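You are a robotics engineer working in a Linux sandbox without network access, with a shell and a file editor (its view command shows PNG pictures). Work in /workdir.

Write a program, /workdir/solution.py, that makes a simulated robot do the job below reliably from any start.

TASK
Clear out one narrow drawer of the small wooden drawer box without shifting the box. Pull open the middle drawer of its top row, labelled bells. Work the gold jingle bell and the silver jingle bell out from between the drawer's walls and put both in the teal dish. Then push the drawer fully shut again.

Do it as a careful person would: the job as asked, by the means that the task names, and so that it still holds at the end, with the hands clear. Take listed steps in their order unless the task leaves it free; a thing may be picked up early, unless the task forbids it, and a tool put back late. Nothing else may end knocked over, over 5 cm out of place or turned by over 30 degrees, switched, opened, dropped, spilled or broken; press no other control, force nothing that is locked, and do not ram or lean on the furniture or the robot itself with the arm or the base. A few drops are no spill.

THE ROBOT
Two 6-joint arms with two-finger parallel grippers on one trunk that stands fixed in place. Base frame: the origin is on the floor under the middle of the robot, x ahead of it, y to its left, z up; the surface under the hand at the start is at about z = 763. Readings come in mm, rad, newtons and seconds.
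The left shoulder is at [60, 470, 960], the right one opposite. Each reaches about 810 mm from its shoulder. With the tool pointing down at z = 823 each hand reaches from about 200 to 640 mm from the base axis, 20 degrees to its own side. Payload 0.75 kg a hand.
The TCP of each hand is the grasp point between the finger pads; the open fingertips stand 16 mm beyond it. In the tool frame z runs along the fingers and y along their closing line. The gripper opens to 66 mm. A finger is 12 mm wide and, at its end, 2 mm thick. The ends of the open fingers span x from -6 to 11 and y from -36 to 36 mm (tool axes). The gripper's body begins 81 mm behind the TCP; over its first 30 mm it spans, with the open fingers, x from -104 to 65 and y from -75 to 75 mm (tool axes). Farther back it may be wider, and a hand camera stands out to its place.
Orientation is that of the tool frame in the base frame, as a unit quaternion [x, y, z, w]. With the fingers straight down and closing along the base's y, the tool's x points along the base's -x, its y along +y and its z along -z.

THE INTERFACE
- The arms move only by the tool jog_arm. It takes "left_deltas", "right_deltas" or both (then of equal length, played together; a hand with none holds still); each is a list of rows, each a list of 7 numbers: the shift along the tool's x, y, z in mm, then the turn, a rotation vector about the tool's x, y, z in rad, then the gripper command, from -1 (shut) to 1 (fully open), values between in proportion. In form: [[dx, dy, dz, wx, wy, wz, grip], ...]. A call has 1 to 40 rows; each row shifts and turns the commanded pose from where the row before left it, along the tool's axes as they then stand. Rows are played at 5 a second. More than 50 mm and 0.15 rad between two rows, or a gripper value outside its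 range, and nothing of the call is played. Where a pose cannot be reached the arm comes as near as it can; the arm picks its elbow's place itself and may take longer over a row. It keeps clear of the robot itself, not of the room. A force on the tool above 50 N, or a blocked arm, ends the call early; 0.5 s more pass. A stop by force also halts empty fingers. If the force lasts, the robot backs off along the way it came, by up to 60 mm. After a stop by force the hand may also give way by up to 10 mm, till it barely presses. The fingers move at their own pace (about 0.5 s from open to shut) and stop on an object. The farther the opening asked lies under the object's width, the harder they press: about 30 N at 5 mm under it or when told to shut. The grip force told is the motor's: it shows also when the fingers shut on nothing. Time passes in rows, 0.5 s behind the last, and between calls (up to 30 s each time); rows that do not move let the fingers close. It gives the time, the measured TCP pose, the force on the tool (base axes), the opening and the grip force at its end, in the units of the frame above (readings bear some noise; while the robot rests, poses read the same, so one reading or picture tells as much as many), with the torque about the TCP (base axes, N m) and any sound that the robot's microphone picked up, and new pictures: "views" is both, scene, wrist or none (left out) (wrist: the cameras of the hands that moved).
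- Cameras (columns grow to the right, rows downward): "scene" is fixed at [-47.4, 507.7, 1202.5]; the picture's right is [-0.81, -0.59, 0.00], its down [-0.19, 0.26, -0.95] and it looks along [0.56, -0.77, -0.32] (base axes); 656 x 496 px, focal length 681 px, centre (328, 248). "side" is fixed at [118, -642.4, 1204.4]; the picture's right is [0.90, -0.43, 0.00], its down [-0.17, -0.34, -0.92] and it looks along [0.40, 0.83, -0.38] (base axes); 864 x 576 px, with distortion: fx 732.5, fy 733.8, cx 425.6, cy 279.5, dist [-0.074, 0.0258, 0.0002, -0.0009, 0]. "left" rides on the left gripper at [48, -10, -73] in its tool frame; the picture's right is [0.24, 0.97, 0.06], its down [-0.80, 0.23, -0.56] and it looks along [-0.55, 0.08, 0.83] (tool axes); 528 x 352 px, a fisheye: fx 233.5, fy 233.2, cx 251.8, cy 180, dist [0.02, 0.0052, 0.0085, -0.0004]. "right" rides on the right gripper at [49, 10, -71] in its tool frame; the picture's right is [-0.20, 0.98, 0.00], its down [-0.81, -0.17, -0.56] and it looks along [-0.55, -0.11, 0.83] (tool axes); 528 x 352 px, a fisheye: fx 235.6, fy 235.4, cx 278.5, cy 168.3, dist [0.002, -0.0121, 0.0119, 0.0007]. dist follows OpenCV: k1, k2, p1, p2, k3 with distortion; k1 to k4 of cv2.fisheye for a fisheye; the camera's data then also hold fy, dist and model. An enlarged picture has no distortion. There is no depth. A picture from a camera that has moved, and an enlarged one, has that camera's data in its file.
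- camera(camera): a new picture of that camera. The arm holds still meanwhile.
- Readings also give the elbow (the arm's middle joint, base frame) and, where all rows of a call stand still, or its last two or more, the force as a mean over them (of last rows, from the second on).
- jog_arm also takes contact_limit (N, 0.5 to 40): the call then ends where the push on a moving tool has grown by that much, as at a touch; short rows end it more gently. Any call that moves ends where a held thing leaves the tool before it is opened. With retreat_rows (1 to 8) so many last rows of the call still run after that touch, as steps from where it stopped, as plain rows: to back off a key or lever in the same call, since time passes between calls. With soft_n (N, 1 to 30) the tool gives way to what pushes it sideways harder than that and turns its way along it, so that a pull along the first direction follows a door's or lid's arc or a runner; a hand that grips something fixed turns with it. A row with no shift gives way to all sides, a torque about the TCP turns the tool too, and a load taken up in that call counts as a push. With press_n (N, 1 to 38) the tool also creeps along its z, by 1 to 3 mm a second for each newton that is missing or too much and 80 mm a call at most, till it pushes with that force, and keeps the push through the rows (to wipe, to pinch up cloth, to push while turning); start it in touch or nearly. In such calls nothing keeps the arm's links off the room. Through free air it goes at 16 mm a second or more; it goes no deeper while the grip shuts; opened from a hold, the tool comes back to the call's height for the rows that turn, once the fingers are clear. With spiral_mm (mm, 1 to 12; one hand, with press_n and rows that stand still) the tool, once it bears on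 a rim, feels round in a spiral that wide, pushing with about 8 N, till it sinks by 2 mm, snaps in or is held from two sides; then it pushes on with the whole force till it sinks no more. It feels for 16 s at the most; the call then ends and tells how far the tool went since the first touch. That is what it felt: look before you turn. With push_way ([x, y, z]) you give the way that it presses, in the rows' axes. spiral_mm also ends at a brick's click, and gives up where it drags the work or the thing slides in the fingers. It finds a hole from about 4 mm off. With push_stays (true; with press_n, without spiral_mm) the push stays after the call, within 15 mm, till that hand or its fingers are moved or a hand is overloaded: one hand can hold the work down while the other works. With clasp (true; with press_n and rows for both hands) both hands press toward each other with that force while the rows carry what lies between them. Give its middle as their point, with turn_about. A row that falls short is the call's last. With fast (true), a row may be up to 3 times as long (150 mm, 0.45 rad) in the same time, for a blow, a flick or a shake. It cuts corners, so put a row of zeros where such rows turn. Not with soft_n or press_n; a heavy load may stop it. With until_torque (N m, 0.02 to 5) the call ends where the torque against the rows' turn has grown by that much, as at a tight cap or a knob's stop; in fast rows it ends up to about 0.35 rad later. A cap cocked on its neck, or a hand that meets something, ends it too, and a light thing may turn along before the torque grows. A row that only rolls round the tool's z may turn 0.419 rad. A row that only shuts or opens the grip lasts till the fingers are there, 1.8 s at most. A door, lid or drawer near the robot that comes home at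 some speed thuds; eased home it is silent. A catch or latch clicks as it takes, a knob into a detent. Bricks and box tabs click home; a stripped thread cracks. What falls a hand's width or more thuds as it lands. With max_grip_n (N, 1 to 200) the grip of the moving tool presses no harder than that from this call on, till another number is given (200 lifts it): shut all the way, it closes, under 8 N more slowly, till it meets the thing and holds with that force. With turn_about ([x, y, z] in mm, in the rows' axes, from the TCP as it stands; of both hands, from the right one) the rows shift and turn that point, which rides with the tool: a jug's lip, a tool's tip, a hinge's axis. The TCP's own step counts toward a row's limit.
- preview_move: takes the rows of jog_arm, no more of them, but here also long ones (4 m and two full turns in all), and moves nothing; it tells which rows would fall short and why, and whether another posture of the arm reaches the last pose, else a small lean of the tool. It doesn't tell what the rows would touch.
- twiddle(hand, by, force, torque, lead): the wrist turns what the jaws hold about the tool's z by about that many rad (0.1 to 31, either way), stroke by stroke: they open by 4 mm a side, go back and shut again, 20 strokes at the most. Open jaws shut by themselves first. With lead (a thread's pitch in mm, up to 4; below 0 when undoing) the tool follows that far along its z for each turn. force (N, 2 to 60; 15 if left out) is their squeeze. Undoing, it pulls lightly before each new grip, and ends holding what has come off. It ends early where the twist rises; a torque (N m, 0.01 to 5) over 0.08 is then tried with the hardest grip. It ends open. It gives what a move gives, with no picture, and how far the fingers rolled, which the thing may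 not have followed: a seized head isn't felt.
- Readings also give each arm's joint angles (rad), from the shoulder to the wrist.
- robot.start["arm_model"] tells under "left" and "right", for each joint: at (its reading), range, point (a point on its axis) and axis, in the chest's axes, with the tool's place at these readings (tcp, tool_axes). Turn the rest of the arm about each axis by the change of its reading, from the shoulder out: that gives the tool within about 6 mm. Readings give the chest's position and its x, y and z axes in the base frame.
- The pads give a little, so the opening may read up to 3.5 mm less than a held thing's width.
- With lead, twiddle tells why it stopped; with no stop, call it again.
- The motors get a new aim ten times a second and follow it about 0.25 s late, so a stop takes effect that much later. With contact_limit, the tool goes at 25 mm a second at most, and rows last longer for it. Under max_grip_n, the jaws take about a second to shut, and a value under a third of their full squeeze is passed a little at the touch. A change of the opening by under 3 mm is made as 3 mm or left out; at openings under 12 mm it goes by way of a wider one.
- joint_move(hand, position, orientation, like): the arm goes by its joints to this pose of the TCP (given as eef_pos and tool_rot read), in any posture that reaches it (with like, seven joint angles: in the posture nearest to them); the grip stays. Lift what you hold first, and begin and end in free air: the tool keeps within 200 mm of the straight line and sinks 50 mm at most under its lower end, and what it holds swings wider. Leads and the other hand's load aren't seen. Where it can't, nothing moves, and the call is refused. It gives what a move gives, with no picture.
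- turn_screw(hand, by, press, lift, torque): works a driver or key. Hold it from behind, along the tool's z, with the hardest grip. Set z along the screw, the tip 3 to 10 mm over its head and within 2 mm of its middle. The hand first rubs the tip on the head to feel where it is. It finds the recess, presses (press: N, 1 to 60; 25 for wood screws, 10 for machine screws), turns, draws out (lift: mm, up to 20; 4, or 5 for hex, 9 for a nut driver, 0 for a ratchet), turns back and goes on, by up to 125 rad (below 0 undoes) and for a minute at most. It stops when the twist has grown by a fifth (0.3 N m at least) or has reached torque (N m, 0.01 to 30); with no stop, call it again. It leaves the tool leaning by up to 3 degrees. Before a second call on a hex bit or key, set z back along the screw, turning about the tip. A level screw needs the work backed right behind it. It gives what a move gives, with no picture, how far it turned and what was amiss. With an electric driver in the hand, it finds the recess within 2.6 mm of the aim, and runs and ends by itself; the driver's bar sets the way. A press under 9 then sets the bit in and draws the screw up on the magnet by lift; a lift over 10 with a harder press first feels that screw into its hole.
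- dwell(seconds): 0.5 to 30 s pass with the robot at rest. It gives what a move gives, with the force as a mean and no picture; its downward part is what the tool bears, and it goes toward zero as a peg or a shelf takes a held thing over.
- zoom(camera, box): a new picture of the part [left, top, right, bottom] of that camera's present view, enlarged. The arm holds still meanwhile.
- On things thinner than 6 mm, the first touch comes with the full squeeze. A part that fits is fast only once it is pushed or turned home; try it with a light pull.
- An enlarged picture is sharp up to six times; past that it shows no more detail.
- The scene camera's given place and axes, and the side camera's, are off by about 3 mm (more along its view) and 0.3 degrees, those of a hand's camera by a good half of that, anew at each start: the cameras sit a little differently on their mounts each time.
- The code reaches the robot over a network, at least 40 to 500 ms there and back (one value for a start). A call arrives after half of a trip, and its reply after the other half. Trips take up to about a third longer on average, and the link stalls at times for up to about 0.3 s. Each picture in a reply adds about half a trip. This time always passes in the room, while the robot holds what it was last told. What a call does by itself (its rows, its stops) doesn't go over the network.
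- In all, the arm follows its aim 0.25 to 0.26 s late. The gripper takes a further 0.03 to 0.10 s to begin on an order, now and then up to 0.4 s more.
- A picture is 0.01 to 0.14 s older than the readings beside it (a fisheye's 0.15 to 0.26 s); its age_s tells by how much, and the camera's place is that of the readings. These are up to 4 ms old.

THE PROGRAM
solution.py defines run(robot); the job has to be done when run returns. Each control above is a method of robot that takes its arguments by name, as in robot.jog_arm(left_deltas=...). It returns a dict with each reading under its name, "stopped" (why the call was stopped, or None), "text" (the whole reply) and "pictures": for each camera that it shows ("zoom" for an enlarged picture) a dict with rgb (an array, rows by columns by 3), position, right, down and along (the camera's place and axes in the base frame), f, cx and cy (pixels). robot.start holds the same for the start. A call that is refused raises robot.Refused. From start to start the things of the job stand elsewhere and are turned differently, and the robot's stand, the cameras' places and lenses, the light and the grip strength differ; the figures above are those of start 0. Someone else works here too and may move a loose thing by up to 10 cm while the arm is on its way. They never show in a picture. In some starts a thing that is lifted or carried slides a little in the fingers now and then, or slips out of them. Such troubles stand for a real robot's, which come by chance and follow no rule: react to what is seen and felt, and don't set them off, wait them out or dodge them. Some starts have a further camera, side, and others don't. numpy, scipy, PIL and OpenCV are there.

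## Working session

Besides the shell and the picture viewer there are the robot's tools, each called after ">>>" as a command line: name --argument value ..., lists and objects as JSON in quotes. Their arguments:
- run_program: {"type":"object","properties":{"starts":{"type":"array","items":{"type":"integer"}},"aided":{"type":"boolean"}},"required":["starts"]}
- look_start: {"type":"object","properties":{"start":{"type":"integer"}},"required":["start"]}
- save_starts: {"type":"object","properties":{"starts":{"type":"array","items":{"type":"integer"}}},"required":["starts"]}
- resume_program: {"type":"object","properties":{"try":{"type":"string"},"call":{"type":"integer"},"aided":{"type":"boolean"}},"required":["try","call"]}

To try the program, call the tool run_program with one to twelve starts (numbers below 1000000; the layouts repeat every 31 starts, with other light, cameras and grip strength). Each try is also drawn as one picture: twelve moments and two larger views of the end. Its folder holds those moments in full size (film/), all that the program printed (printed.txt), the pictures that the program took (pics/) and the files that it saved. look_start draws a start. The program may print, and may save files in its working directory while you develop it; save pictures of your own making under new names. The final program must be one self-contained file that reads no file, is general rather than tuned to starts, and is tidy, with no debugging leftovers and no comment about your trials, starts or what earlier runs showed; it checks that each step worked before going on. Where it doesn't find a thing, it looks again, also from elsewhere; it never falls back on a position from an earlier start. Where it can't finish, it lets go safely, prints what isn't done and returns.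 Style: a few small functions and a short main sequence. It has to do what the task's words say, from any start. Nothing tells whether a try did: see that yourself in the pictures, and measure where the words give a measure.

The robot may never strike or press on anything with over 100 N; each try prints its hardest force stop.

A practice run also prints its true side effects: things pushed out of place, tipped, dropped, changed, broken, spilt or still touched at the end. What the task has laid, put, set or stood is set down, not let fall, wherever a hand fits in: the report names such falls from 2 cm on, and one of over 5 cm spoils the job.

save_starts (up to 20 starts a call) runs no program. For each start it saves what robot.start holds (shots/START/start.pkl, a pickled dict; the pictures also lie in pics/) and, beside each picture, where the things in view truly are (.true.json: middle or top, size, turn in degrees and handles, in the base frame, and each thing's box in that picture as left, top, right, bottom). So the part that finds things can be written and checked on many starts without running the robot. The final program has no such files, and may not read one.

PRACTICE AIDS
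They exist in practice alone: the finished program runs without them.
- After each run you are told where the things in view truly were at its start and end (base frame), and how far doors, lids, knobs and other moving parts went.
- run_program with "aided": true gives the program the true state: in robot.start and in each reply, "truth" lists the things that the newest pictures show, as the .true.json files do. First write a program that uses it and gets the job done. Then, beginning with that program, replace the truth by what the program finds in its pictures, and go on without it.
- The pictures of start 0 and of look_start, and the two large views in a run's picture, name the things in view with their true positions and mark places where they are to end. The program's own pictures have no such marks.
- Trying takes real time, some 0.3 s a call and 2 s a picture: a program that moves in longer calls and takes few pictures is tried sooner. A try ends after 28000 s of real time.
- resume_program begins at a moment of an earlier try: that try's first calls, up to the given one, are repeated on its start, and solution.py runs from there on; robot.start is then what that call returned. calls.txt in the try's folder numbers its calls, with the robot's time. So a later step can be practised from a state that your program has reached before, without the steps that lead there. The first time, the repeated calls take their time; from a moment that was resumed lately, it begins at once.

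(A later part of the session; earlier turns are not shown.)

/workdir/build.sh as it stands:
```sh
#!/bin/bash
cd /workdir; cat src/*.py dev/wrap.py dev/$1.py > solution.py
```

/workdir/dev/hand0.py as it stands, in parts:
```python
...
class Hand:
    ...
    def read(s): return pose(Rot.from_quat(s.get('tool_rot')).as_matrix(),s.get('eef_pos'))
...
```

```bash
cd /workdir && cat src/a_*.py src/b_*.py src/c_*.py
```

```text
"""Open the drawer labelled bells, put both jingle bells into the teal dish, shut the drawer.

Each hand first looks at the six drawer labels from several sides and so learns where the box
stands and by how much its own joint readings and camera place are off. One hand then steadies the
box while the other works the knob. Each bell is taken by the hand that has most room for it.

Places are in mm in the box frame unless said otherwise: the origin is where the knob meets the
front of the shut drawer, x points into the box, y to the left and z up.
"""
import itertools
from collections import namedtuple
from contextlib import contextmanager

import cv2
import numpy as np
from numpy.linalg import inv, norm
from scipy.ndimage import map_coordinates, maximum_filter
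from scipy.optimize import differential_evolution, least_squares
from scipy.signal import fftconvolve
from scipy.spatial.transform import Rotation

LABEL = np.array([50.3, 14.5])
PITCH = np.array([93.33, 61.0])
LABELS = np.array([[0, column * PITCH[0], 22 - row * PITCH[1]] for row in (0, 1) for column in (1, 0, -1)])
BELLS_LABEL = 1
TABLE_Z, BOX_TOP, TRAVEL_Z = -85.0, 43.0, 64.0
KNOB_HEIGHT = 763 - TABLE_Z
KNOB = np.array([-15.0, 0, 0])
FULL_SLIDE = 95.0
DRAWER_HALF_WIDTH, DRAWER_DEPTH, FRONT_THICKNESS = 40.4, 128.0, 4.0
FLOOR_Z, WALL_TOP, FRONT_TOP = -14.0, 30.0, 35.0
BELL_WAIST = 7.0
DISH_FLOOR, DISH_HEIGHT = 4.5, 26.0

STEADYING_PUSH, BEARING_PUSH = 8.0, 8.0
LEAST_MERIT, PASSING_MERIT, PASSING_DEPTH = -18.0, -5.0, 50.0
FULL_GAP = 66.0
FINGERTIP = np.array([3.2, 0, 16])
ARM_LENGTH, HAND_LENGTH = 605.8, 200.0
JOINT_STIFFNESS = np.array([70e3, 155e3, 160e3, 20e3, 40e3, 20e3])
# How far (rad) each joint's command has to lead against friction and weight when it goes down or up,
# with the wrist 500 mm out from the shoulder, and what each further mm adds.
JOINT_LEAD = np.array([[-2.5, -43, -15, -2, -4, -3.5], [2, -2, -0.5, 2, 4, 1]]) / 1e3
LEAD_PER_MM = np.array([[0, -92, 18, 0, 0, 0], [0, -27, -4, 0, 0, 0]]) / 1e6


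class Unfinished(Exception):
    """A step of the job could not be done."""


# ---------------------------------------------------------------- geometry

def unit(v):
    return v / norm(v, axis=-1, keepdims=True)


def grid(*axes):
    return np.stack(np.meshgrid(*axes, indexing="ij"), axis=-1).reshape(-1, len(axes))


def pose(rotation, position):
    matrix = np.eye(4)
    matrix[:3, :3], matrix[:3, 3] = rotation, position
    return matrix


def apply(frame, points):
    return np.asarray(points, float) @ frame[:3, :3].T + frame[:3, 3]


def shifted(frame, by):
    return pose(frame[:3, :3], frame[:3, 3] + by)


def backed(tool, mm):
    return shifted(tool, -mm * tool[:3, 2])


def holding(axes, point, place):
    """The tool pose with these axes that has a point of the tool at a place."""
    return pose(axes, place - axes @ point)


def nudge(step):
    """The pose that a shift and a rotation vector stand for."""
    return pose(Rotation.from_rotvec(step[3:6]).as_matrix(), step[:3])


def between(first, second):
    """The shift and rotation vector that lead from one pose to another, in the first one's axes."""
    change = inv(first) @ second
    return np.r_[change[:3, 3], Rotation.from_matrix(change[:3, :3]).as_rotvec()]


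def stages(first, second, count):
    change = between(first, second)
    return [first @ nudge(change * (i + 1) / count) for i in range(count)]


def turn(axes, *degrees):
    return Rotation.from_euler(axes, np.transpose(degrees), degrees=True).as_matrix()


def attitude(pitch=0, lean=0, roll=0, heading=0):
    """Tool axes: fingers down, then swung toward the heading by pitch, to its left by lean, and rolled."""
    return turn("XYZ", 0, 0, heading) @ turn("XYZ", lean, 180 - pitch, roll)


class View:
    """A picture with its lens model. Points are in the camera's frame."""

    def __init__(self, picture):
        self.rgb = picture["rgb"].astype(np.float32)
        self.focal = np.array([picture["f"], picture.get("fy", picture["f"])])
        self.centre = np.array([picture["cx"], picture["cy"]]) - 0.5
        axes = np.array([picture["right"], picture["down"], picture["along"]]).T
        self.told = pose(Rotation.from_matrix(axes).as_matrix(), picture["position"])
        k = picture.get("dist")
        if picture.get("model") == "fisheye":
            self.angles = a = np.linspace(0, 1.6, 1500)
            radii = a * (1 + k[0] * a**2 + k[1] * a**4 + k[2] * a**6 + k[3] * a**8)
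        else:
            self.angles = np.linspace(0, 1.5, 1500)
            r = np.tan(self.angles)
            radii = r if k is None else r * (1 + k[0] * r**2 + k[1] * r**4 + k[4] * r**6)
        self.radii = np.maximum.accumulate(radii)

    def pixels(self, points):
        off_axis = np.hypot(points[..., 0], points[..., 1]) + 1e-9
        radius = np.interp(np.arctan2(off_axis, points[..., 2]), self.angles, self.radii)
        return points[..., :2] * (radius / off_axis)[..., None] * self.focal + self.centre

    def rays(self, pixels):
        flat = (np.asarray(pixels, float) - self.centre) / self.focal
        radius = norm(flat, axis=-1, keepdims=True) + 1e-9
        angle = np.interp(radius, self.radii, self.angles)
        return np.concatenate([flat * np.sin(angle) / radius, np.cos(angle)], axis=-1)

    def sample(self, points):
        """The colours at a two-dimensional array of points; black outside the picture."""
        return cv2.remap(self.rgb, self.pixels(points).astype(np.float32), None, cv2.INTER_LINEAR)


# ---------------------------------------------------------------- seeing the box

def pale_patches(view):
    """Outlines, as rays, of convex patches that are less yellow than the wood round them."""
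    rgb = cv2.GaussianBlur(view.rgb, (0, 0), 0.8)
    paleness = np.log((rgb[..., 2] + 8) / (rgb[..., 0] + 8))
    lit = cv2.morphologyEx(rgb[..., 2], cv2.MORPH_CLOSE, np.ones((3, 3))) > 40
    patches = []
    for level in np.arange(-0.7, 0.15, 0.05):
        mask = ((paleness > level) & lit).astype(np.uint8)
        for contour in cv2.findContours(mask, cv2.RETR_LIST, cv2.CHAIN_APPROX_SIMPLE)[0]:
            area = -cv2.contourArea(contour, oriented=True)
            if 25 < area < 30000 and area > 0.75 * cv2.contourArea(hull := cv2.convexHull(contour)[:, 0]):
                patches.append(view.rays(hull + 0.5 * unit(hull - hull.mean(0))))
    return patches


def label_sightings(patches, facing):
    """Middles of the patches that have a label's shape if the box has these axes; ranged by width."""
    middles = []
    for rays in (patch @ facing for patch in patches):
        if rays[:, 0].min() > 0.15:
            m = cv2.moments((1000 * rays[:, 1:] / rays[:, :1]).astype(np.float32))
            width, height = np.sqrt(12 * np.array([m["mu20"], m["mu02"]]) / m["m00"])
            if 2.2 < width / height < 5 and m["mu11"] ** 2 < 0.36 * m["mu20"] * m["mu02"]:
                middles.append(np.array([1000, m["m10"] / m["m00"], m["m01"] / m["m00"]]) * LABEL[0] / width)
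    return np.reshape(middles, (-1, 3))


def find_labels(view, facings):
    """The box's rough pose in the camera's frame, and which labels show; facings are axes to try."""
    patches, best = pale_patches(view), (1.5, None, np.zeros(6, bool), None)
    for facing in facings:
        seen = label_sightings(patches, facing)
        for middle, label in itertools.product(seen, LABELS):
            scale = middle[0] / seen[:, :1]
            misfit = norm((LABELS - label + middle)[:, None] - seen * scale, axis=2) + 60 * abs(np.log(scale.T))
            support = np.clip(1 - (misfit.min(1) / 30) ** 2, 0, 1)
            if support.sum() > best[0]:
                best = (support.sum(), pose(facing, facing @ (middle - label)), support > 0,
                        unit(seen[misfit.argmin(1)]) @ facing.T)
    _, box, shown, rays = best
    if box is None:
        return None, shown

    def errors(step):
        off = unit(apply(box @ nudge(step), LABELS[shown])) - rays[shown]
        return np.r_[off.ravel() / 0.004, step / [100, 100, 100, 0.06, 0.06, 0.2]]

    return box @ nudge(least_squares(errors, np.zeros(6), loss="soft_l1").x), shown


def label_edges(middles):
    """Points on the outlines of labels, with the outline's direction and the outward one."""
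    marks = [([0, y, side], [0, 1, 0], [0, 0, side]) for y in np.linspace(-0.88, 0.88, 10) for side in (1, -1)]
    marks += [([0, side, z], [0, 0, 1], [0, side, 0]) for z in np.linspace(-0.6, 0.6, 4) for side in (1, -1)]
    spots, along, outward = np.tile(np.array(marks, float), (len(middles), 1, 1)).transpose(1, 0, 2)
    return np.repeat(middles, len(marks), axis=0) + spots * np.r_[0, LABEL / 2], along, outward


def trace_edges(view, frame, edges, reach, channel=2):
    """Where the picture darkens outward within reach pixels of each edge: pixel, normal, found."""
    points, along, outward = edges
    at = view.pixels(apply(frame, points))
    tangent = unit(view.pixels(apply(frame, points + along)) - at + 1e-9)
    normal = np.c_[-tangent[:, 1], tangent[:, 0]]
    normal *= np.sign(np.sum(normal * (view.pixels(apply(frame, points + outward)) - at), axis=1))[:, None]
    steps = np.arange(-reach - 1, reach + 1.01, 0.25)
    lines = at[:, None] + steps[:, None] * normal[:, None]
    profile = np.mean([map_coordinates(view.rgb[..., channel], (lines + side * tangent[:, None]).T[::-1],
                                       order=1, cval=np.nan).T for side in (-1, 0, 1)], axis=0)
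    drop = np.nan_to_num(profile[:, :-8] - profile[:, 8:])
    index, top = drop.argmax(1), drop.max(1)
    found = (top > 8) & (top > 0.15 * profile[np.arange(len(at)), index]) & (index % (drop.shape[1] - 1) > 0)
    near = abs(np.arange(drop.shape[1]) - index[:, None]) <= 6
    weight = np.clip(drop - 0.7 * top[:, None], 0, None) * near + 1e-9
    return at + (weight @ steps[4:-4] / weight.sum(1))[:, None] * normal, normal, found


def fit_labels(view, box):
    """Fit the box's pose to the labels of the other drawers: edge points that agree, pose, covariance."""
    edges = label_edges(np.delete(LABELS, BELLS_LABEL, axis=0))
    for reach in (4, 2.5, 2):
        pixels, normal, found = trace_edges(view, box, edges, reach)

        def errors(step):
            off = np.sum((view.pixels(apply(nudge(step) @ box, edges[0])) - pixels) * normal, axis=1)
            return np.r_[off[found] / 0.3, step / [30, 30, 30, 0.1, 0.1, 0.1]]

        fit = least_squares(errors, np.zeros(6), loss="soft_l1", x_scale=[1, 1, 1, 0.005, 0.005, 0.005])
        box = nudge(fit.x) @ box
    return np.sum(abs(fit.fun[:-6]) < 1.7), box, 4 * inv(fit.jac.T @ fit.jac)


def label_slide(view, box):
    """How far the drawer is out, going by its label; None if the label does not show."""
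    slides = np.arange(-4, 100, 0.1)
    points, _, outward = label_edges(LABELS[[BELLS_LABEL]])
    inner, outer = (view.sample(apply(box, points + side * outward - slides[:, None, None] * [1, 0, 0]))[..., 2]
                    for side in (-1.2, 1.2))
    contrast = np.mean((inner - outer) / (np.median(inner, axis=1).max() + 1), axis=1)
    weight = np.clip(contrast - 0.8 * contrast.max(), 0, None) * (abs(slides - slides[contrast.argmax()]) < 3)
    print('  label contrast %.2f' % contrast.max(), 'slide %.1f' % (weight @ slides / weight.sum()))  #DEV
    return weight @ slides / weight.sum() if contrast.max() > 0.12 else None


def fingertip_shift(view, mount):
    """How many pixels the shut fingertips show from where this camera mount puts them, or None."""
    along = np.repeat([[0.2, 0.443, -1], [0.2, -0.443, -1]], 10, axis=0)
    points = np.repeat([[8.4, 0.5, 16], [8.4, -0.5, 16]], 10, axis=0) + along * np.tile(np.r_[3:33:10j], 2)[:, None]
    pixels, normal, found = trace_edges(view, inv(mount), (points, along, np.array([-1, 0, 0])), 16, channel=0)
    off = np.sum((pixels - view.pixels(apply(inv(mount), points))) * normal, axis=1)
    shift = least_squares(lambda s: (normal @ s - off) * found, np.zeros(2), loss="soft_l1", f_scale=0.3).x
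    agree = found & (abs(normal @ shift - off) < 1.5)
    return shift if agree.reshape(2, -1).sum(1).min() >= 7 else None


# ---------------------------------------------------------------- seeing the bells and the dish

def top_view(view, camera, middle, span, grain):
    """The picture laid on the level plane through middle: the plane's points and their colours."""
    steps = np.arange(-span, span, grain)
    points = middle + grid(steps, steps, [0]).reshape(len(steps), len(steps), 3)
    return points, view.sample(apply(inv(camera), points))


def edge_field(colours):
    """Edges as complex numbers, at twice the gradient's angle and of size near 1 where they are clear."""
    logs = np.log(cv2.GaussianBlur(colours, (0, 0), 1.2) + 20)
    layers = logs.mean(2), logs[..., 0] - logs[..., 2]
    edges = sum((np.gradient(layer, axis=0) + 1j * np.gradient(layer, axis=1)) ** 2 for layer in layers)
    return edges / (abs(edges) + 6 * np.median(abs(edges[colours.any(2)])) + 1e-9)


def ring_fit(edges, radius, grain, blur):
    """For each point, the share of the circle round it that edges run along."""
    steps = grain * np.arange(-int(1.3 * radius / grain) - 4, int(1.3 * radius / grain) + 5)
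    offsets = steps[:, None] + 1j * steps
    ring = np.exp(-((abs(offsets) - radius) / blur) ** 2 - 2j * np.angle(offsets))
    return fftconvolve(edges, ring / abs(ring).sum(), "same").real


def bell_sightings(view, camera, middle, span, grain=0.25):
    """What has a bell's waist, shoulder and stub near middle, as rows x, y, z, radius, likeness."""
    radii, fits = np.arange(7, 10.6, 0.25), 0
    for height, share, weight in ((10.4, 0.19, 0.2), (5.3, 0.7, 0.5), (0, 1, 1)):
        points, colours = top_view(view, camera, middle + [0, 0, height], span, grain)
        edges = edge_field(colours)
        fits += weight * np.array([ring_fit(edges, share * radius, grain, 0.45) for radius in radii])
    likeness = fits.max(0)
    peaks = (likeness == maximum_filter(likeness, int(18 / grain))) & (likeness > 0.25)
    return np.c_[points[peaks], radii[fits.argmax(0)[peaks]], likeness[peaks]]


def dish_sighting(view, camera, middle):
    """The teal disc of the dish's size near middle, as x, y, z, radius; None if none shows."""
    points, colours = top_view(view, camera, np.r_[middle[:2], TABLE_Z + DISH_HEIGHT], 250, 1.0)
    red, green, blue = np.log(cv2.GaussianBlur(colours, (0, 0), 1.0) + 8).transpose(2, 0, 1)
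    teal = np.clip((np.minimum(green - red, blue - red + 0.2) - 0.08) / 0.15, 0, 1)
    soft = cv2.GaussianBlur(teal, (0, 0), 1.5)
    edges = (np.gradient(soft, axis=0) + 1j * np.gradient(soft, axis=1)) ** 2
    radii = np.arange(40.0, 57)
    fits = np.array([ring_fit(edges / (abs(edges) + 0.003), radius, 1.0, 2.0) for radius in radii])
    fits *= cv2.blur(teal, (60, 60)) > 0.3
    size, row, column = np.unravel_index(fits.argmax(), fits.shape)
    print('  dish %.2f' % fits.max(), points[row, column], radii[size], 'colour %.2f %.2f' % ((green - red)[row, column], (blue - red)[row, column]))  #DEV
    return np.r_[points[row, column], radii[size]] if fits.max() > 0.3 else None
```

```bash
cd /workdir && cat src/d_*.py src/e_*.py
```

```text
# ---------------------------------------------------------------- the arm

class Chain:
    """The arm's kinematics in the base frame."""

    def __init__(self, start, side):
        model, chest = start["arm_model"][side], pose(np.array(start["chest axes"]).T, start["chest position"])
        self.moving = np.ptp(model["range"], axis=1) > 0
        self.limits = (np.array(model["range"])[self.moving] + [0.08, -0.08]).T
        self.home = np.array(model["at"])[self.moving]
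        self.points = apply(chest, model["point"])[self.moving]
        self.axes = unit(np.array(model["axis"])[self.moving] @ chest[:3, :3].T)
        self.tool = chest @ pose(Rotation.from_matrix(np.array(model["tool_axes"]).T).as_matrix(), model["tcp"])
        self.shoulder = self.points[1]

    def links(self, joints):
        turns = Rotation.from_rotvec(self.axes * (joints - self.home)[:, None]).as_matrix()
        return list(itertools.accumulate((pose(r, p - r @ p) for r, p in zip(turns, self.points)), np.matmul))

    def forward(self, joints):
        return self.links(joints)[-1] @ self.tool

    def effect(self, joints):
        """The tool's pose, and how each joint shifts and turns it (turns scaled by the hand's length)."""
        links = self.links(joints)
        tool = links[-1] @ self.tool
        axes = np.array([link[:3, :3] @ axis for link, axis in zip(links, self.axes)])
        levers = tool[:3, 3] - [apply(link, point) for link, point in zip(links, self.points)]
        return tool, np.hstack([np.cross(axes, levers), HAND_LENGTH * axes])

    def solve(self, goal, joints):
        """Joint angles for a tool pose, found from the given ones, and the remaining miss."""
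        for _ in range(60):
            tool, effect = self.effect(joints)
            twist = Rotation.from_matrix(goal[:3, :3] @ tool[:3, :3].T).as_rotvec()
            miss = np.r_[goal[:3, 3] - tool[:3, 3], HAND_LENGTH * twist]
            if norm(miss) < 0.02:
                break
            step = np.linalg.solve(effect @ effect.T + 25 * np.eye(6), effect @ miss)
            joints = np.clip(joints + step * min(1, 0.3 / abs(step).max()), *self.limits)
        return joints, norm(miss)

    def stretch(self, tool):
        """The way from the shoulder to the wrist."""
        return apply(tool, [0, 0, -HAND_LENGTH]) - self.shoulder

    def posture(self, goal):
        """Joint angles for a tool pose with the wrist bent downward, or None if it is out of reach."""
        if norm(self.stretch(goal)) < ARM_LENGTH - 2:
            for roll in (0, 2, -2):
                joints, miss = self.solve(goal, np.r_[self.home[:5], roll])
                if miss < 0.1 and joints[4] > 0.25 and abs(joints[3]) < 2:
                    return joints
        return None


class Calibration:
    """A Kalman estimate of the box's place (4 numbers), the joints' zeros (6) and the camera's mount (6)."""

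    def __init__(self, chain, told_mount, box):
        self.chain, self.told_mount = chain, told_mount
        self.state = np.r_[box[:3, 3], np.arctan2(box[1, 0], box[0, 0]), np.zeros(12)]
        self.cov = np.diag(np.r_[40, 40, 40, 0.2, 0.025, 0.01, 0.015, [0.05] * 3, 2.5, 2.5, 5, [0.003] * 3] ** 2)

    def parts(self, state=None):
        state = self.state if state is None else state
        return nudge(np.r_[state[:3], 0, 0, state[3]]), state[4:10], self.told_mount @ nudge(state[10:])

    def camera(self, joints, state=None):
        box, zeros, mount = self.parts(state)
        return inv(box) @ self.chain.forward(joints + zeros) @ mount

    def loosen_box(self, mm):
        self.cov[:4, :4] += np.diag([mm, mm, 0, mm / 150]) ** 2

    def weigh(self, errors):
        """The state and covariance after a measurement, and how surprising it was."""
        spread = np.linalg.cholesky(self.cov)
        fit = least_squares(lambda z: np.r_[z, errors(self.state + spread @ z)], np.zeros(16), method="lm")
        return self.state + spread @ fit.x, spread @ inv(fit.jac.T @ fit.jac) @ spread.T, 2 * fit.cost

    def add_box(self, joints, seen, cov):
        """Take in the box's pose as the camera saw it, unless that contradicts what is known."""
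        whiten = inv(np.linalg.cholesky(cov + np.diag([0.4] * 3 + [0.002] * 3) ** 2))
        state, cov, surprise = self.weigh(lambda s: whiten @ between(inv(seen), self.camera(joints, s)))
        if surprise < 40:
            self.state, self.cov = state, cov
        self.surprise = surprise  #DEV
        return surprise < 40

    def add_fingertips(self, view):
        def tip(state):
            return view.pixels(apply(inv(self.parts(state)[2]), [12, 0, -2]))

        shift = fingertip_shift(view, self.parts()[2])
        if shift is not None:
            seen = tip(self.state) + shift
            self.state, self.cov, _ = self.weigh(lambda s: (tip(s) - seen) / [0.7, 2.0])


class Hand:
    """One arm with its gripper and camera."""

    def __init__(self, robot, side):
        self.robot, self.side, self.reply = robot, side, robot.start
        self.chain, self.outward = Chain(robot.start, side), 1 if side == "left" else -1
        self.view = View(robot.start["pictures"][side])
        self.fit = Calibration(self.chain, inv(self.told()) @ self.view.told, np.eye(4))
        self.lead, self.strain = JOINT_LEAD.copy(), np.zeros(6)
        self.aim, self.doubt, self.gap = self.resting_aim(), 0.0, FULL_GAP
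        self.parked, self.other = False, None

    def reading(self, name):
        return np.array(self.reply[f"{self.side}_{name}"], float)

    def told(self):
        return pose(Rotation.from_quat(self.reading("tool_rot")).as_matrix(), self.reading("eef_pos"))

    def joints(self):
        return self.chain.solve(self.told(), self.reading("joint angles")[self.chain.moving])[0]

    def resting_aim(self):
        """A guess at the commanded pose, which the arm at rest hangs below."""
        return self.chain.forward(self.joints() + 0.55 * JOINT_LEAD.mean(0))

    def camera(self):
        return self.fit.camera(self.joints())

    def mount(self):
        return self.fit.parts()[2]

    def tool(self):
        return self.camera() @ inv(self.mount())

    def shoulder(self):
        return apply(inv(self.fit.parts()[0]), self.chain.shoulder)

    def reaches(self, goal):
        return self.chain.posture(self.fit.parts()[0] @ goal) is not None

    def play(self, aims):
        """Command these poses (base frame, as the motors read them) in turn. False if that was cut short."""
        path = [self.aim]
        for aim in aims:
            change = between(path[-1], aim)
            path += stages(path[-1], aim, int(max(norm(change[:3]) / 48, norm(change[3:]) / 0.145)) + 1)
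        for first in range(0, len(path) - 1, 40):
            legs = list(zip(path[first:], path[first + 1:first + 41]))
            rows = [[*between(*leg).tolist(), 2 * self.gap / FULL_GAP - 1] for leg in legs]
            self.reply, self.aim = self.robot.jog_arm(**{f"{self.side}_deltas": rows}), legs[-1][1]
            if self.reply["stopped"] or "out of reach" in self.reply["text"]:
                print('STOP', self.reply["stopped"] or self.reply["text"][:200])  #DEV
                self.aim, self.doubt = self.resting_aim(), 1.0
                return False
        return True

    def move(self, goal, step=25.0, push=None):
        """Take the TCP straight to a pose, by step mm a row, leading each joint by its friction.

        In touch with something, push is the force (N) that the tool is to end with.
        """
        box, zeros, _ = self.fit.parts()
        goal, first = box @ goal, self.joints() + zeros
        last, origin = self.chain.posture(goal), self.chain.forward(first)[:3, 3]
        if last is None:
            raise Unfinished(f"the {self.side} hand does not reach far enough")
        force = np.zeros(3) if push is None else box[:3, :3] @ push
        before, self.strain = self.strain, self.chain.effect(last)[1][:, :3] @ force / JOINT_STIFFNESS
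        count = 1 + int(max(norm(goal[:3, 3] - origin) / step, abs(last - first).max() / 0.12,
                            abs(self.strain - before).max() / 0.012))
        joints, way, aims = first, np.zeros(6), []
        for share in np.arange(1, count + 1) / count:
            blend = first + share * (last - first)
            target = pose(self.chain.forward(blend)[:3, :3], origin + share * (goal[:3, 3] - origin))
            following = self.chain.solve(target, blend)[0]
            way = np.where(abs(following - joints) * count > 0.0015, np.sign(following - joints), way)
            leads = self.lead + LEAD_PER_MM * (norm(self.chain.stretch(target)[:2]) - 500)
            joints, lead = following, np.select([way < 0, way > 0], leads, leads.mean(0))
            aims.append(self.chain.forward(joints - zeros + lead + before + share * (self.strain - before)))
        arrived, self.parked = self.play(aims + aims[-1:]), False
        reached = self.joints() + zeros
        if arrived and push is None:
            self.learn(first, last, reached, way)
        print('  move', self.side[0], (inv(box) @ goal)[:3, 3], 'err', (self.tool() - inv(box) @ goal)[:3, 3], 'F', self.reading('ft_force'), 'gap', self.reading('finger_gap'), 't', self.reply['t'], '#', len(self.robot.log) - 1)  #DEV
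        self.robot.note(goal=inv(box) @ goal, tool=self.tool(), way=way, q=last, lead=lead, reached=reached, first=first, step=step)  #DEV
        return arrived

    def learn(self, first, last, reached, way):
        """Mend the joints' leads by a move's miss and, in free air after a stop, the guess at the commanded pose."""
        moved = way * (reached - first) > 0.005
        self.lead += 0.15 * (1 - self.doubt) * np.clip(last - reached, -0.006, 0.006) * moved * [way < 0, way > 0]
        if moved[1] and self.tool()[2, 3] > BOX_TOP + 10:
            self.aim = self.aim @ nudge(self.doubt * between(self.chain.forward(last), self.chain.forward(reached)))
            self.doubt /= 1 + self.doubt

    def settle(self, goal, step=25.0, within=(1.0, 1.0, 1.5)):
        """Move, then correct until the TCP is as near as asked along each axis."""
        for _ in range(4):
            if not self.move(goal, step):
                return False
            if np.all(abs(self.tool()[:3, 3] - goal[:3, 3]) < within):
                break
        return True

    def grip(self, gap):
        self.gap = float(gap)
        self.play([self.aim] * 2)
        print('  grip', gap, self.reading('finger_gap'), self.reading('grasp_force'))  #DEV
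        return self.reading("finger_gap")

    def picture(self):
        self.view = View(self.robot.camera(camera=self.side)["pictures"][self.side])
        self.robot.note(cam=self.camera(), tool=self.tool(), gap=self.reading('finger_gap'))  #DEV
        return self.view

    def close_up(self, points):
        """An enlarged picture that takes in these points."""
        pixels = self.view.pixels(apply(inv(self.camera()), points))
        size = np.array(self.view.rgb.shape[1::-1])
        low = np.clip(pixels.min(0), 0, size - 40)
        high = np.clip(pixels.max(0), low + 40, size)
        reply = self.robot.zoom(camera=self.side, box=[int(v) for v in (*low, *high)])
        self.robot.note(cam=self.camera(), tool=self.tool(), gap=self.reading('finger_gap'))  #DEV
        return View(reply["pictures"]["zoom"])

    def sight_box(self):
        """Take a picture and refine the calibration by it. Gives the box's pose in the camera's frame, or None."""
        view, expected = self.picture(), inv(self.camera())
        guesses = [expected]
        found, shown = find_labels(view, [expected[:3, :3]])
        if shown.sum() >= 5:
            guesses.append(found)
        elif found is not None:
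            slip = np.round(between(found, expected)[1:3] / PITCH) * PITCH
            guesses.append(found @ pose(np.eye(3), [0, *slip]))
        agreeing, box, cov = max((fit_labels(view, guess) for guess in guesses), key=lambda fit: fit[0])
        before = self.tool()  #DEV
        taken = agreeing >= 40 and self.fit.add_box(self.joints(), box, cov)
        if agreeing >= 70 and not taken:
            self.fit.loosen_box(50)
            taken = self.fit.add_box(self.joints(), box, cov)
        if self.reading("finger_gap") < 0.5:
            self.fit.add_fingertips(view)
        print('  sight', agreeing, taken, 'chi %.0f' % getattr(self.fit, 'surprise', 0), 'jump', (self.tool() - before)[:3, 3], 'box', self.fit.state[:3], 'zeros', self.fit.state[4:10] * 1000, 'mount', self.fit.state[10:13])  #DEV
        self.robot.note(cam=self.camera(), tool=self.tool(), seen=box, agreeing=agreeing)  #DEV
        return box if taken else None

    def face(self, eye, target, roll=0):
        """Take the camera to eye, with the target showing beside the fingertips. False if out of reach."""
        way = unit(np.subtract(target, eye))
        lean, pitch = np.degrees([np.arcsin(way[1]), np.arctan2(way[0], -way[2])])
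        axes = turn("YX", -pitch, lean) @ turn("YZY", 180, roll, 10)
        goal = pose(axes, eye - axes @ self.mount()[:3, 3])
        return self.reaches(goal) and self.take_turn().move(goal, 35)

    def own_side(self, x, y, z):
        """A place whose y counts toward this hand's side."""
        return np.array([x, y * self.outward, z], float)

    def heading(self, place):
        """The direction from the shoulder to a place, in degrees."""
        x, y, _ = place - self.shoulder()
        return np.degrees(np.arctan2(y, x))

    def rise(self):
        """Back out along the fingers to the height at which the hand travels."""
        tool = self.tool()
        if tool[2, 3] < BOX_TOP:
            self.move(backed(tool, 25), 8)
            self.move(shifted(backed(tool, 25), [0, 0, TRAVEL_Z - tool[2, 3]]), 12)

    def park(self):
        rest = inv(self.fit.parts()[0]) @ pose(attitude(), self.own_side(280, 420, 1050))
        self.parked = self.parked or self.move(rest, 40)

    def take_turn(self):
        self.other.park()
        return self


# ---------------------------------------------------------------- finding room for the hand

Scene = namedtuple("Scene", "slide dish bells")
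Plan = namedtuple("Plan", "merit hand tool hover point bell gap scene")


def hand_outline(gap):
    """Points on the fingers' edges, and with a margin round the gripper's body and cameras."""
    fingers = [[x, side * (gap / 2 + y), FINGERTIP[2] - back] for back in range(0, 72, 3) for side in (1, -1)
               for x in (-1.5 - 0.38 * back, 8.2 + 0.2 * back) for y in (0, min(0.6 + 0.44 * back, 27))]
    body = grid([-35, 0, 35], np.r_[-85:85:9j], [-65, -110])
    cameras = grid([30, 68], [-30, 0, 30], [-53, -90]), grid([-110, -70, 35], [-40, 0, 40], [-95, -135, -175])
    return np.vstack([fingers, body, *cameras])


def clearance(points, scene):
    """How far points lie outside the box, the knobs, the open drawer, the dish's wall and the bells."""
    x, y, z = np.moveaxis(points, -1, 0)
    side, front, dish = DRAWER_HALF_WIDTH, -scene.slide, scene.dish
    blocks = [(-0.5, 136, -143, 143, FRONT_TOP + 1, BOX_TOP),
              (-0.5, 136, side, 143, -200, BOX_TOP),
              (-0.5, 136, -143, 143, -200, FLOOR_Z - 12),
              (front + DRAWER_DEPTH, 136, -143, 143, -200, BOX_TOP),
              (-21, 0, side, 102, -50, 10),
              (front - 21, front, -10, 10, -10, 10),
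              (front - 10, front + FRONT_THICKNESS, -side, side + 4, -20, FRONT_TOP),
              (front, 0, side, side + 14, -20, WALL_TOP),
              (front, 0, -side, side, -45, FLOOR_Z - 12)]
    spaces = []
    for near, far, inner, outer, low, top in blocks:
        vertical = np.maximum(low - z, z - top - 1)
        spaces.append(np.max([near - x, x - far, inner - abs(y), abs(y) - outer, np.minimum(vertical, 5 * vertical)], 0))
    beyond, above = np.hypot(x - dish[0], y - dish[1]) - dish[3], z - dish[2]
    spaces.append(np.max([above - 3, beyond - 3, 0.8 * (0.7 * above - beyond - 2)], axis=0))
    return np.min(spaces + [norm(points - bell[:3], axis=-1) - bell[3] for bell in scene.bells], axis=0)


def arm_discomfort(wrists, axes):
    """A penalty for wrist places (from the shoulder) and tool axes that are near or past the arm's limits."""
    stretch, elbow_axis = norm(wrists, axis=1), unit(np.cross([0, 0, 1], wrists))
    droop = np.arccos(np.minimum(stretch / ARM_LENGTH, 1))[:, None]
    forearm = np.cos(droop) * unit(wrists) + np.sin(droop) * np.cross(elbow_axis, unit(wrists))
    wrist_axis = np.cross(forearm, axes[..., 2])
    excess = [0.05 * (stretch - ARM_LENGTH + 20), stretch - ARM_LENGTH + 7,
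              100 * (0.35 - np.sum(wrist_axis * elbow_axis, axis=1)),
              100 * (-0.4 - np.sum(forearm * axes[..., 2], axis=1)),
              300 * (-0.94 - np.sum(unit(wrist_axis) * axes[..., 1], axis=1))]
    return np.maximum(excess, 0).sum(0)


def plan_reach(hand, bell, scene, held=None, spread=0):
    """The best way to have the fingers round a bell (x, y, z, radius).

    That is to take it there or, if it is held by an earlier plan, to set it down about spread mm from there.
    """
    gap, heading, shoulder = 2 * bell[3] + 5.5, hand.heading(bell[:3]), hand.shoulder()
    outline, upright = hand_outline(gap), [0, 0, -1]
    hold = FINGERTIP + [[-3.5, 0, -6.5], [3.5, 0, 2]]
    if held is not None:
        outline = np.vstack([outline, held.point + bell[3] * unit(grid([-1, 0, 1], [-1, 0, 1], [-0.5, 0.5]))])
        upright, hold = held.tool[2, :3], np.array([held.point] * 2)

    def poses(choices):
        axes, point, aside = attitude(*choices[:3], heading), choices[3:6].T, choices[6:].T
        place = bell[:3] + aside - np.einsum("nij,nj->ni", axes, point)
        way_out = np.array([0, 0, 1]) if spread else axes[..., 2] / axes[:, 2, 2:]
        return axes, point, aside, place, place + way_out * (TRAVEL_Z - bell[2])

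    def cost(choices):
        axes, point, aside, place, hover = poses(choices)
        points = outline @ axes.transpose(0, 2, 1) + place[:, None]
        across, _, short = (point - FINGERTIP).T
        shallow = short + bell[3] * abs(axes[:, 2, 1])
        room = clearance(points, scene).min(1)
        return (np.logaddexp(0, (4 - room) / 1.5) * 1.5 + np.minimum(room, 0) ** 2 * 0.25
                + np.maximum(bell[2] - BELL_WAIST + 0.5 - points[..., 2].min(1), 0) * 2
                + norm(axes[:, 2] - upright, axis=1) * 2
                + (0.15 * across**2 + 0.06 * (shallow + 6.5) ** 2 + 3 * np.maximum(shallow - 2, 0)) * (held is None)
                + abs(norm(aside[:, :2], axis=1) - spread) * 0.15 + aside[:, 2] * 0.4
                + sum(arm_discomfort(at - HAND_LENGTH * axes[..., 2] - shoulder, axes) for at in (place, hover)))

    slack = spread * np.array([[-1.2, 1.2], [-1.2, 1.2], [0, 0.4]])
    best = min((differential_evolution(cost, [(-35, 55), (-45, 45), (roll, roll + 90), *hold.T, *slack], popsize=14,
                                       maxiter=50, seed=0, polish=False, vectorized=True, updating="deferred")
                for roll in (-180, -90, 0, 90)), key=lambda result: result.fun)
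    axes, point, _, place, hover = (part[0] for part in poses(best.x[:, None]))
    tool, hover = pose(axes, place), pose(axes, hover)
    merit = -best.fun if hand.reaches(tool) and hand.reaches(hover) else -99
    print('  plan', hand.side, bell, 'merit %.1f' % merit, best.x, 'room %.1f' % clearance(apply(tool, outline), scene).min())  #DEV
    return Plan(merit, hand, tool, hover, point, bell, gap, scene)
```

```bash
cd /workdir && cat src/f_*.py src/g_*.py src/h_*.py
```

```text
# ---------------------------------------------------------------- the box and its drawer

def find_box(left, right):
    """Look along the table until the box shows. Gives its rough pose in the base frame."""
    for x, y, hand in itertools.product((450, 560, 360), (40, 280, 520, 760), (left, right)):
        if hand.face(hand.own_side(220, y + 30, KNOB_HEIGHT + 170), hand.own_side(x, y, KNOB_HEIGHT)):
            view, camera = hand.picture(), hand.camera()
            box, shown = find_labels(view, [camera[:3, :3].T @ turn("XYZ", 0, 0, yaw) for yaw in (0, -20, 20)])
            if shown.sum() >= 5:
                agreeing, box, _ = fit_labels(view, box)
                print('  find', agreeing, (camera @ box)[:3, 3])  #DEV
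                if agreeing >= 50:
                    return camera @ box
    raise Unfinished("the drawer box is nowhere to be seen")


def survey(hand, box):
    """Calibrate a hand on the box's labels, seen from several sides. False if too few sides showed."""
    hand.fit, hand.gap, sightings = Calibration(hand.chain, hand.fit.told_mount, box), 0.0, 0
    for *eye, roll in ((-220, 70, 150, 0), (-160, 150, 120, 0), (-210, 60, 70, 30), (-200, 0, 70, 0),
                       (-180, -60, 130, -30), (-140, 20, 180, -50), (-170, 90, 130, -40), (-130, 50, 170, -100)):
        if hand.face(hand.own_side(*eye), [0, 0, -8], roll * hand.outward):
            sightings += hand.sight_box() is not None
    return sightings >= 3


@contextmanager
def box_steadied(helper):
    """Meanwhile the helping hand, if there is one, presses lightly on the box's top. Gives whether it does."""
    if helper is not None:
        spot = helper.own_side(45, 100, BOX_TOP + 4)
        for tilt in (30, 40, 50):
            touch = holding(attitude(tilt, heading=helper.heading(spot)), FINGERTIP, spot)
            if helper.reaches(shifted(touch, [0, 0, 30])):
                helper.gap = 0.0
                helper.take_turn().move(backed(touch, 80))
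                helper.move(shifted(touch, [0, 0, 12]), 12)
                helper.move(shifted(touch, [0, 0, 1]), 4)
                helper.move(touch, push=[0, 0, -STEADYING_PUSH])
                try:
                    yield abs(helper.tool()[2, 3] - touch[2, 3]) < 8
                finally:
                    helper.move(helper.tool(), push=[0, 0, 0])
                    helper.move(shifted(touch, [0, 0, 20]), 5)
                    helper.move(backed(touch, 80))
                    helper.park()
                return
    yield False


def measure_slide(hand, expected):
    """Look how far the drawer is out."""
    for x, y, z in ((-130, 10, 150), (-170, 40, 170), (-230, 0, 130)):
        if hand.face(hand.own_side(x - expected, y, z), [-expected / 2, 0, 0]):
            box = hand.sight_box()
            if box is not None and (slide := label_slide(hand.view, box)) is not None:
                return slide
    raise Unfinished("the drawer's label does not show")


def knob_grasp(slide):
    return holding(attitude(50), FINGERTIP - [0, 0, 8], KNOB - [slide, 0, 0])


def work_knob(hand, slide, to, steadied):
    """Take the knob, run the drawer from one slide to another and let go.

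    With no hand on the box, bearing down on the knob gives the box its hold on the table.
    """
    hand.gap, grasp = 36.0, knob_grasp(slide)
    hand.move(shifted(grasp, [-45, 0, 15]))
    hand.settle(shifted(grasp, [-15, 0, 3]), 8)
    hand.fit.loosen_box(1)
    hand.sight_box()
    hand.settle(grasp, 4, (1.5, 0.5, 1.5))
    if 6 < hand.grip(0) < 19:
        push, way = [0, 0, 0 if steadied else -BEARING_PUSH], np.sign(to - slide)
        almost = knob_grasp(to - way * min(15, abs(to - slide)))
        hand.move(hand.tool(), push=push)
        rep(hand.robot)  #DEV
        if hand.move(almost, 4, push):
            rep(hand.robot)  #DEV
            lag = np.clip(hand.tool()[0, 3] - almost[0, 3], -6, 6)
            hand.move(knob_grasp(to + lag), 1, push)
        rep(hand.robot)  #DEV
        hand.move(hand.tool(), push=[0, 0, 0])
    hand.grip(36)
    hand.move(shifted(hand.tool(), [-25, 0, 10]), 8)
    hand.move(shifted(hand.tool(), [0, 0, 90]))
    rep(hand.robot)  #DEV


def run_drawer(hands, to, within):
    """Pull or push the drawer till it is seen to be within so many mm of a slide. Gives the slide."""
    worker, helper = (*hands, None)[:2]
    slide = measure_slide(worker, FULL_SLIDE)
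    for beyond in (1, 2, 3.5):
        if abs(slide - to) > within:
            with box_steadied(helper) as steadied:
                rep(worker.robot)  #DEV
                work_knob(worker, slide, to + np.sign(to - slide) * beyond, steadied)
            for hand in reversed(hands):
                hand.fit.loosen_box(1.5)
                slide = measure_slide(hand, to)
    return slide


def open_drawer(hands):
    slide = run_drawer(hands, FULL_SLIDE - (0 if hands[1:] else 3), 6)
    if slide < 80:
        raise Unfinished("the drawer does not open")
    return slide


def shut_drawer(hands):
    if run_drawer(hands, 0, 1) > 2:
        raise Unfinished("the drawer is not fully shut")


# ---------------------------------------------------------------- the bells

def views_onto(hands, target):
    """Take a camera to one place after another above the target, and give the hand that is there."""
    for offsets in (((-43, -12), (-43, 22), (-58, 38)), ((-80, 55), (-95, 85))):
        for hand in sorted(hands, key=lambda hand: norm(hand.shoulder() - target)):
            hand.gap = 0.0 if holds_bell(hand) else FULL_GAP
            for offset in offsets:
                eye = np.r_[target[:2], 0] + hand.own_side(*offset, TRAVEL_Z + 95)
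                if hand.face(eye, target, -90 * hand.outward):
                    hand.sight_box()
                    yield hand


def look_for_bells(hands, middle, span):
    """The bells that show from two sides within span (along x and y) of middle, likeliest first."""
    corners = middle + grid([-1, 1], [-1, 1], [0]) * np.r_[np.add(span, 10), 0]
    seen = [bell_sightings(hand.close_up(corners), hand.camera(), middle, max(span) + 12)
            for hand in itertools.islice(views_onto(hands, middle), 2)]
    if len(seen) < 2:
        return []
    bells = [(one + other) / 2 for one, other in itertools.product(*seen) if norm((one - other)[:2]) < 4]
    print('  bells near', middle, *[str(b.round(2).tolist()) for b in bells]); rep(hands[0].robot)  #DEV
    return [bell[:4] for bell in sorted(bells, key=lambda bell: -bell[4])
            if bell[4] > 0.55 and np.all(abs(bell[:2] - middle[:2]) < span)]


def look_for_dish(hands, place):
    views = itertools.islice(views_onto(hands, np.r_[place[:2], TABLE_Z]), 2)
    sightings = (dish_sighting(hand.view, hand.camera(), place) for hand in views)
    return next((dish for dish in sightings if dish is not None), None)


def find_dish(hands, near):
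    """Look for the dish, first near a place and then farther round, till it is seen from above."""
    places = sorted(grid([-150, 20], np.r_[-300:301:150]), key=lambda place: norm(place - near[:2]))
    for place in [near[:2], *places]:
        dish = look_for_dish(hands, place)
        if dish is not None and norm(dish[:2] - place) > 40:
            dish = look_for_dish(hands, dish)
        if dish is not None:
            return dish
    raise Unfinished("the teal dish is nowhere to be seen")


def search_table(hands, near, dish):
    """Look over the table for a bell that has slipped away."""
    places = grid([-170, -55, 60], np.r_[-345:346:115], [TABLE_Z + BELL_WAIST])
    for place in sorted(places, key=lambda place: norm((place - near)[:2])):
        if place[0] < 0 or abs(place[1]) > 150:
            for bell in look_for_bells(hands, place, (65, 65)):
                if norm((bell - dish)[:2]) > dish[3] - 8 and (bell[0] < 0 or abs(bell[1]) > 145):
                    return [bell]
    raise Unfinished("a bell is nowhere to be seen")


def in_drawer(slide, depth):
    """Where a bell's waist is that stands so far behind the drawer's front."""
    return np.array([depth - slide, 0, FLOOR_Z + BELL_WAIST])


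def in_dish(dish):
    return np.r_[dish[:2], TABLE_Z + DISH_FLOOR + BELL_WAIST]


def plan_delivery(grasp, scene):
    return plan_reach(grasp.hand, np.r_[in_dish(scene.dish), grasp.bell[3]], scene, grasp, spread=14)


def choose_grasp(hands, bells, scene):
    """The best of the hands' ways to take one of the bells; a hand that also reaches the dish is preferred."""
    def worth(grasp):
        passing_on = PASSING_MERIT if norm(grasp.bell[:3] - in_drawer(scene.slide, PASSING_DEPTH)) > 12 else -99
        return grasp.merit + max(plan_delivery(grasp, grasp.scene).merit, passing_on) / 2

    grasps = [plan_reach(hand, bell, scene._replace(bells=[other for other in scene.bells if other is not bell]))
              for hand, bell in itertools.product(hands, bells)]
    grasps = [grasp for grasp in grasps if grasp.merit > LEAST_MERIT]
    if not grasps:
        raise Unfinished("a bell lies where the fingers do not fit")
    return max(grasps, key=worth)


def holds_bell(hand):
    return hand.gap == 0 and hand.reading("finger_gap") > 1.5


def short_of(plan, mm):
    return shifted(plan.tool, mm * unit((plan.hover - plan.tool)[:3, 3]))


def take_bell(grasp):
    """Go in along the fingers, close on the bell and lift it out. True if it is in the hand then."""
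    hand = grasp.hand.take_turn()
    hand.gap = grasp.gap
    hand.move(grasp.hover)
    hand.sight_box()
    if (hand.settle(short_of(grasp, 28), 12, 3) and hand.settle(short_of(grasp, 12), 5, (1.5, 1.5, 3))
            and hand.settle(grasp.tool, 3, 1.5)):
        rep(hand.robot)  #DEV
        hand.grip(0)
        rep(hand.robot)  #DEV
    hand.move(short_of(grasp, 20), 4)
    hand.settle(grasp.hover, 10, 8)
    rep(hand.robot)  #DEV
    return holds_bell(hand)


def set_down(plan):
    hand = plan.hand
    if hand.move(short_of(plan, 14), 12):
        hand.move(plan.tool, 4)
    rep(hand.robot)  #DEV
    hand.grip(plan.gap)
    hand.move(short_of(plan, 20), 5)
    hand.move(plan.hover)
    rep(hand.robot)  #DEV


def carry_bell(grasp):
    """Carry the bell over the dish, looking on the way whether that still stands there. Gives how to set it down.

    If this hand does not reach the dish, the bell goes to the middle of the drawer, to be taken anew.
    """
    hand, scene = grasp.hand, grasp.scene
    for _ in range(4):
        plan = plan_delivery(grasp, scene)
        if plan.merit < PASSING_MERIT:
            break
        for stop in (plan.hover, short_of(plan, 45)):
            hand.move(stop, 18)
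            seen = dish_sighting(hand.picture(), hand.camera(), scene.dish)
            if seen is None or norm((seen - scene.dish)[:2]) > 7:
                hand.move(plan.hover, 18)
                break
        if seen is None:
            seen = find_dish([hand], scene.dish)
            hand.move(plan.hover, 18)
        shift = (seen - scene.dish) * [1, 1, 0, 0]
        if norm(shift) <= 7:
            return plan
        scene = Scene(scene.slide, seen, [bell + shift * (bell[2] < FLOOR_Z) for bell in scene.bells])
    plan = plan_reach(hand, np.r_[in_drawer(scene.slide, PASSING_DEPTH), grasp.bell[3]], scene, grasp)
    hand.move(plan.hover, 18)
    return plan


def move_bell(grasp):
    """Take a bell to the dish; if that fails on the way, put it back."""
    if take_bell(grasp):
        try:
            set_down(carry_bell(grasp))
        finally:
            if holds_bell(grasp.hand):
                grasp.hand.rise()
                grasp.hand.move(grasp.hover, 18)
                set_down(grasp)


def clear_drawer(hands):
    """Open the drawer and move bells until both are seen in the dish."""
    slide = open_drawer(hands)
    dish = last_place = in_drawer(slide, 0)
    for _ in range(10):
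        dish = find_dish(hands, dish)
        delivered = look_for_bells(hands, in_dish(dish), [dish[3] - 10] * 2)
        if len(delivered) >= 2:
            return
        slide = open_drawer(hands)
        bells = look_for_bells(hands, in_drawer(slide, 66), (58, 36))[:2] or search_table(hands, last_place, dish)
        grasp = choose_grasp(hands, bells, Scene(slide, dish, bells + delivered))
        print('## grasp', grasp.hand.side, grasp.bell, 'merit %.1f' % grasp.merit)  #DEV
        move_bell(grasp)
        last_place = (grasp.bell + dish)[:3] / 2
    raise Unfinished("not both bells are in the dish")


# ---------------------------------------------------------------- the job

def ready_hands(left, right):
    """Find the box and calibrate on it. Gives the hands that can work there, the nearer one first."""
    box = find_box(left, right)
    hands = sorted((hand for hand in (left, right) if survey(hand, box)), key=lambda hand: norm(hand.shoulder()))
    if not hands:
        raise Unfinished("the drawer box is out of reach")
    return hands


def withdraw(hand):
    """Let go of what the fingers may still hold and take the hand out of the way."""
    if not hand.parked:
        hand.grip(max(hand.gap, 26))
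        hand.rise()
        hand.park()


@contextmanager
def reported(robot):
    try:
        yield
    except (Unfinished, robot.Refused) as trouble:
        print("Not done:", trouble)


def run(robot):
    left, right = Hand(robot, "left"), Hand(robot, "right")
    left.other, right.other = right, left
    with reported(robot):
        hands = ready_hands(left, right)
        for step in (clear_drawer, shut_drawer):
            with reported(robot):
                step(hands)
            for hand in hands:
                withdraw(hand)
```

```bash
cd /workdir && ./build.sh full && python -c "import ast;ast.parse(open('solution.py').read())"; cat lib.py
```

```text
import glob,pickle,numpy as np
src=''.join(open(f).read() for f in sorted(glob.glob('/workdir/src/*.py')))
exec(src)
np.set_printoptions(suppress=True,precision=1,linewidth=250)
def truth(r): return {x['name']:x for x in r.get('truth',[])}
def true_box(r):
    t=truth(r); a=t['bells drawer']['axis']
    R=Rotation.from_euler('z',np.arctan2(-a[1],-a[0])).as_matrix()
    return pose(R,np.array(t['bells drawer']['handles'][0])+R@[15+t['bells drawer']['now'],0,0])
def load(n): return pickle.load(open(f'/workdir/runs/{n}/log.pkl','rb'))
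import json,time,sys,io,contextlib
def layout(s):
    d=pickle.load(open(f'/workdir/shots/{s}/start.pkl','rb')); th={}
    for f in glob.glob(f'/workdir/shots/{s}/pics/*.true.json'):
        for t in json.load(open(f))['things']: th[t['name']]=t
    d['truth']=list(th.values()); return d,true_box(d),th
class Rb: pass
def hands_of(s):
    d,B,th=layout(s); r=Rb(); r.start=d; H=[]
    for side in ('left','right'):
        h=Hand(r,side); h.fit=Calibration(h.chain,h.fit.told_mount,B); H.append(h)
    return H,np.r_[apply(inv(B),th['sorting dish']['centre'])[:2],-59,46]
def quiet(f,*a,**k):
    with contextlib.redirect_stdout(io.StringIO()): return f(*a,**k)
def sub(f,a,b):
    f=glob.glob('/workdir/src/%s*'%f)[0]; s=open(f).read(); assert s.count(a)>=1,(f,a); open(f,'w').write(s.replace(a,b))
```

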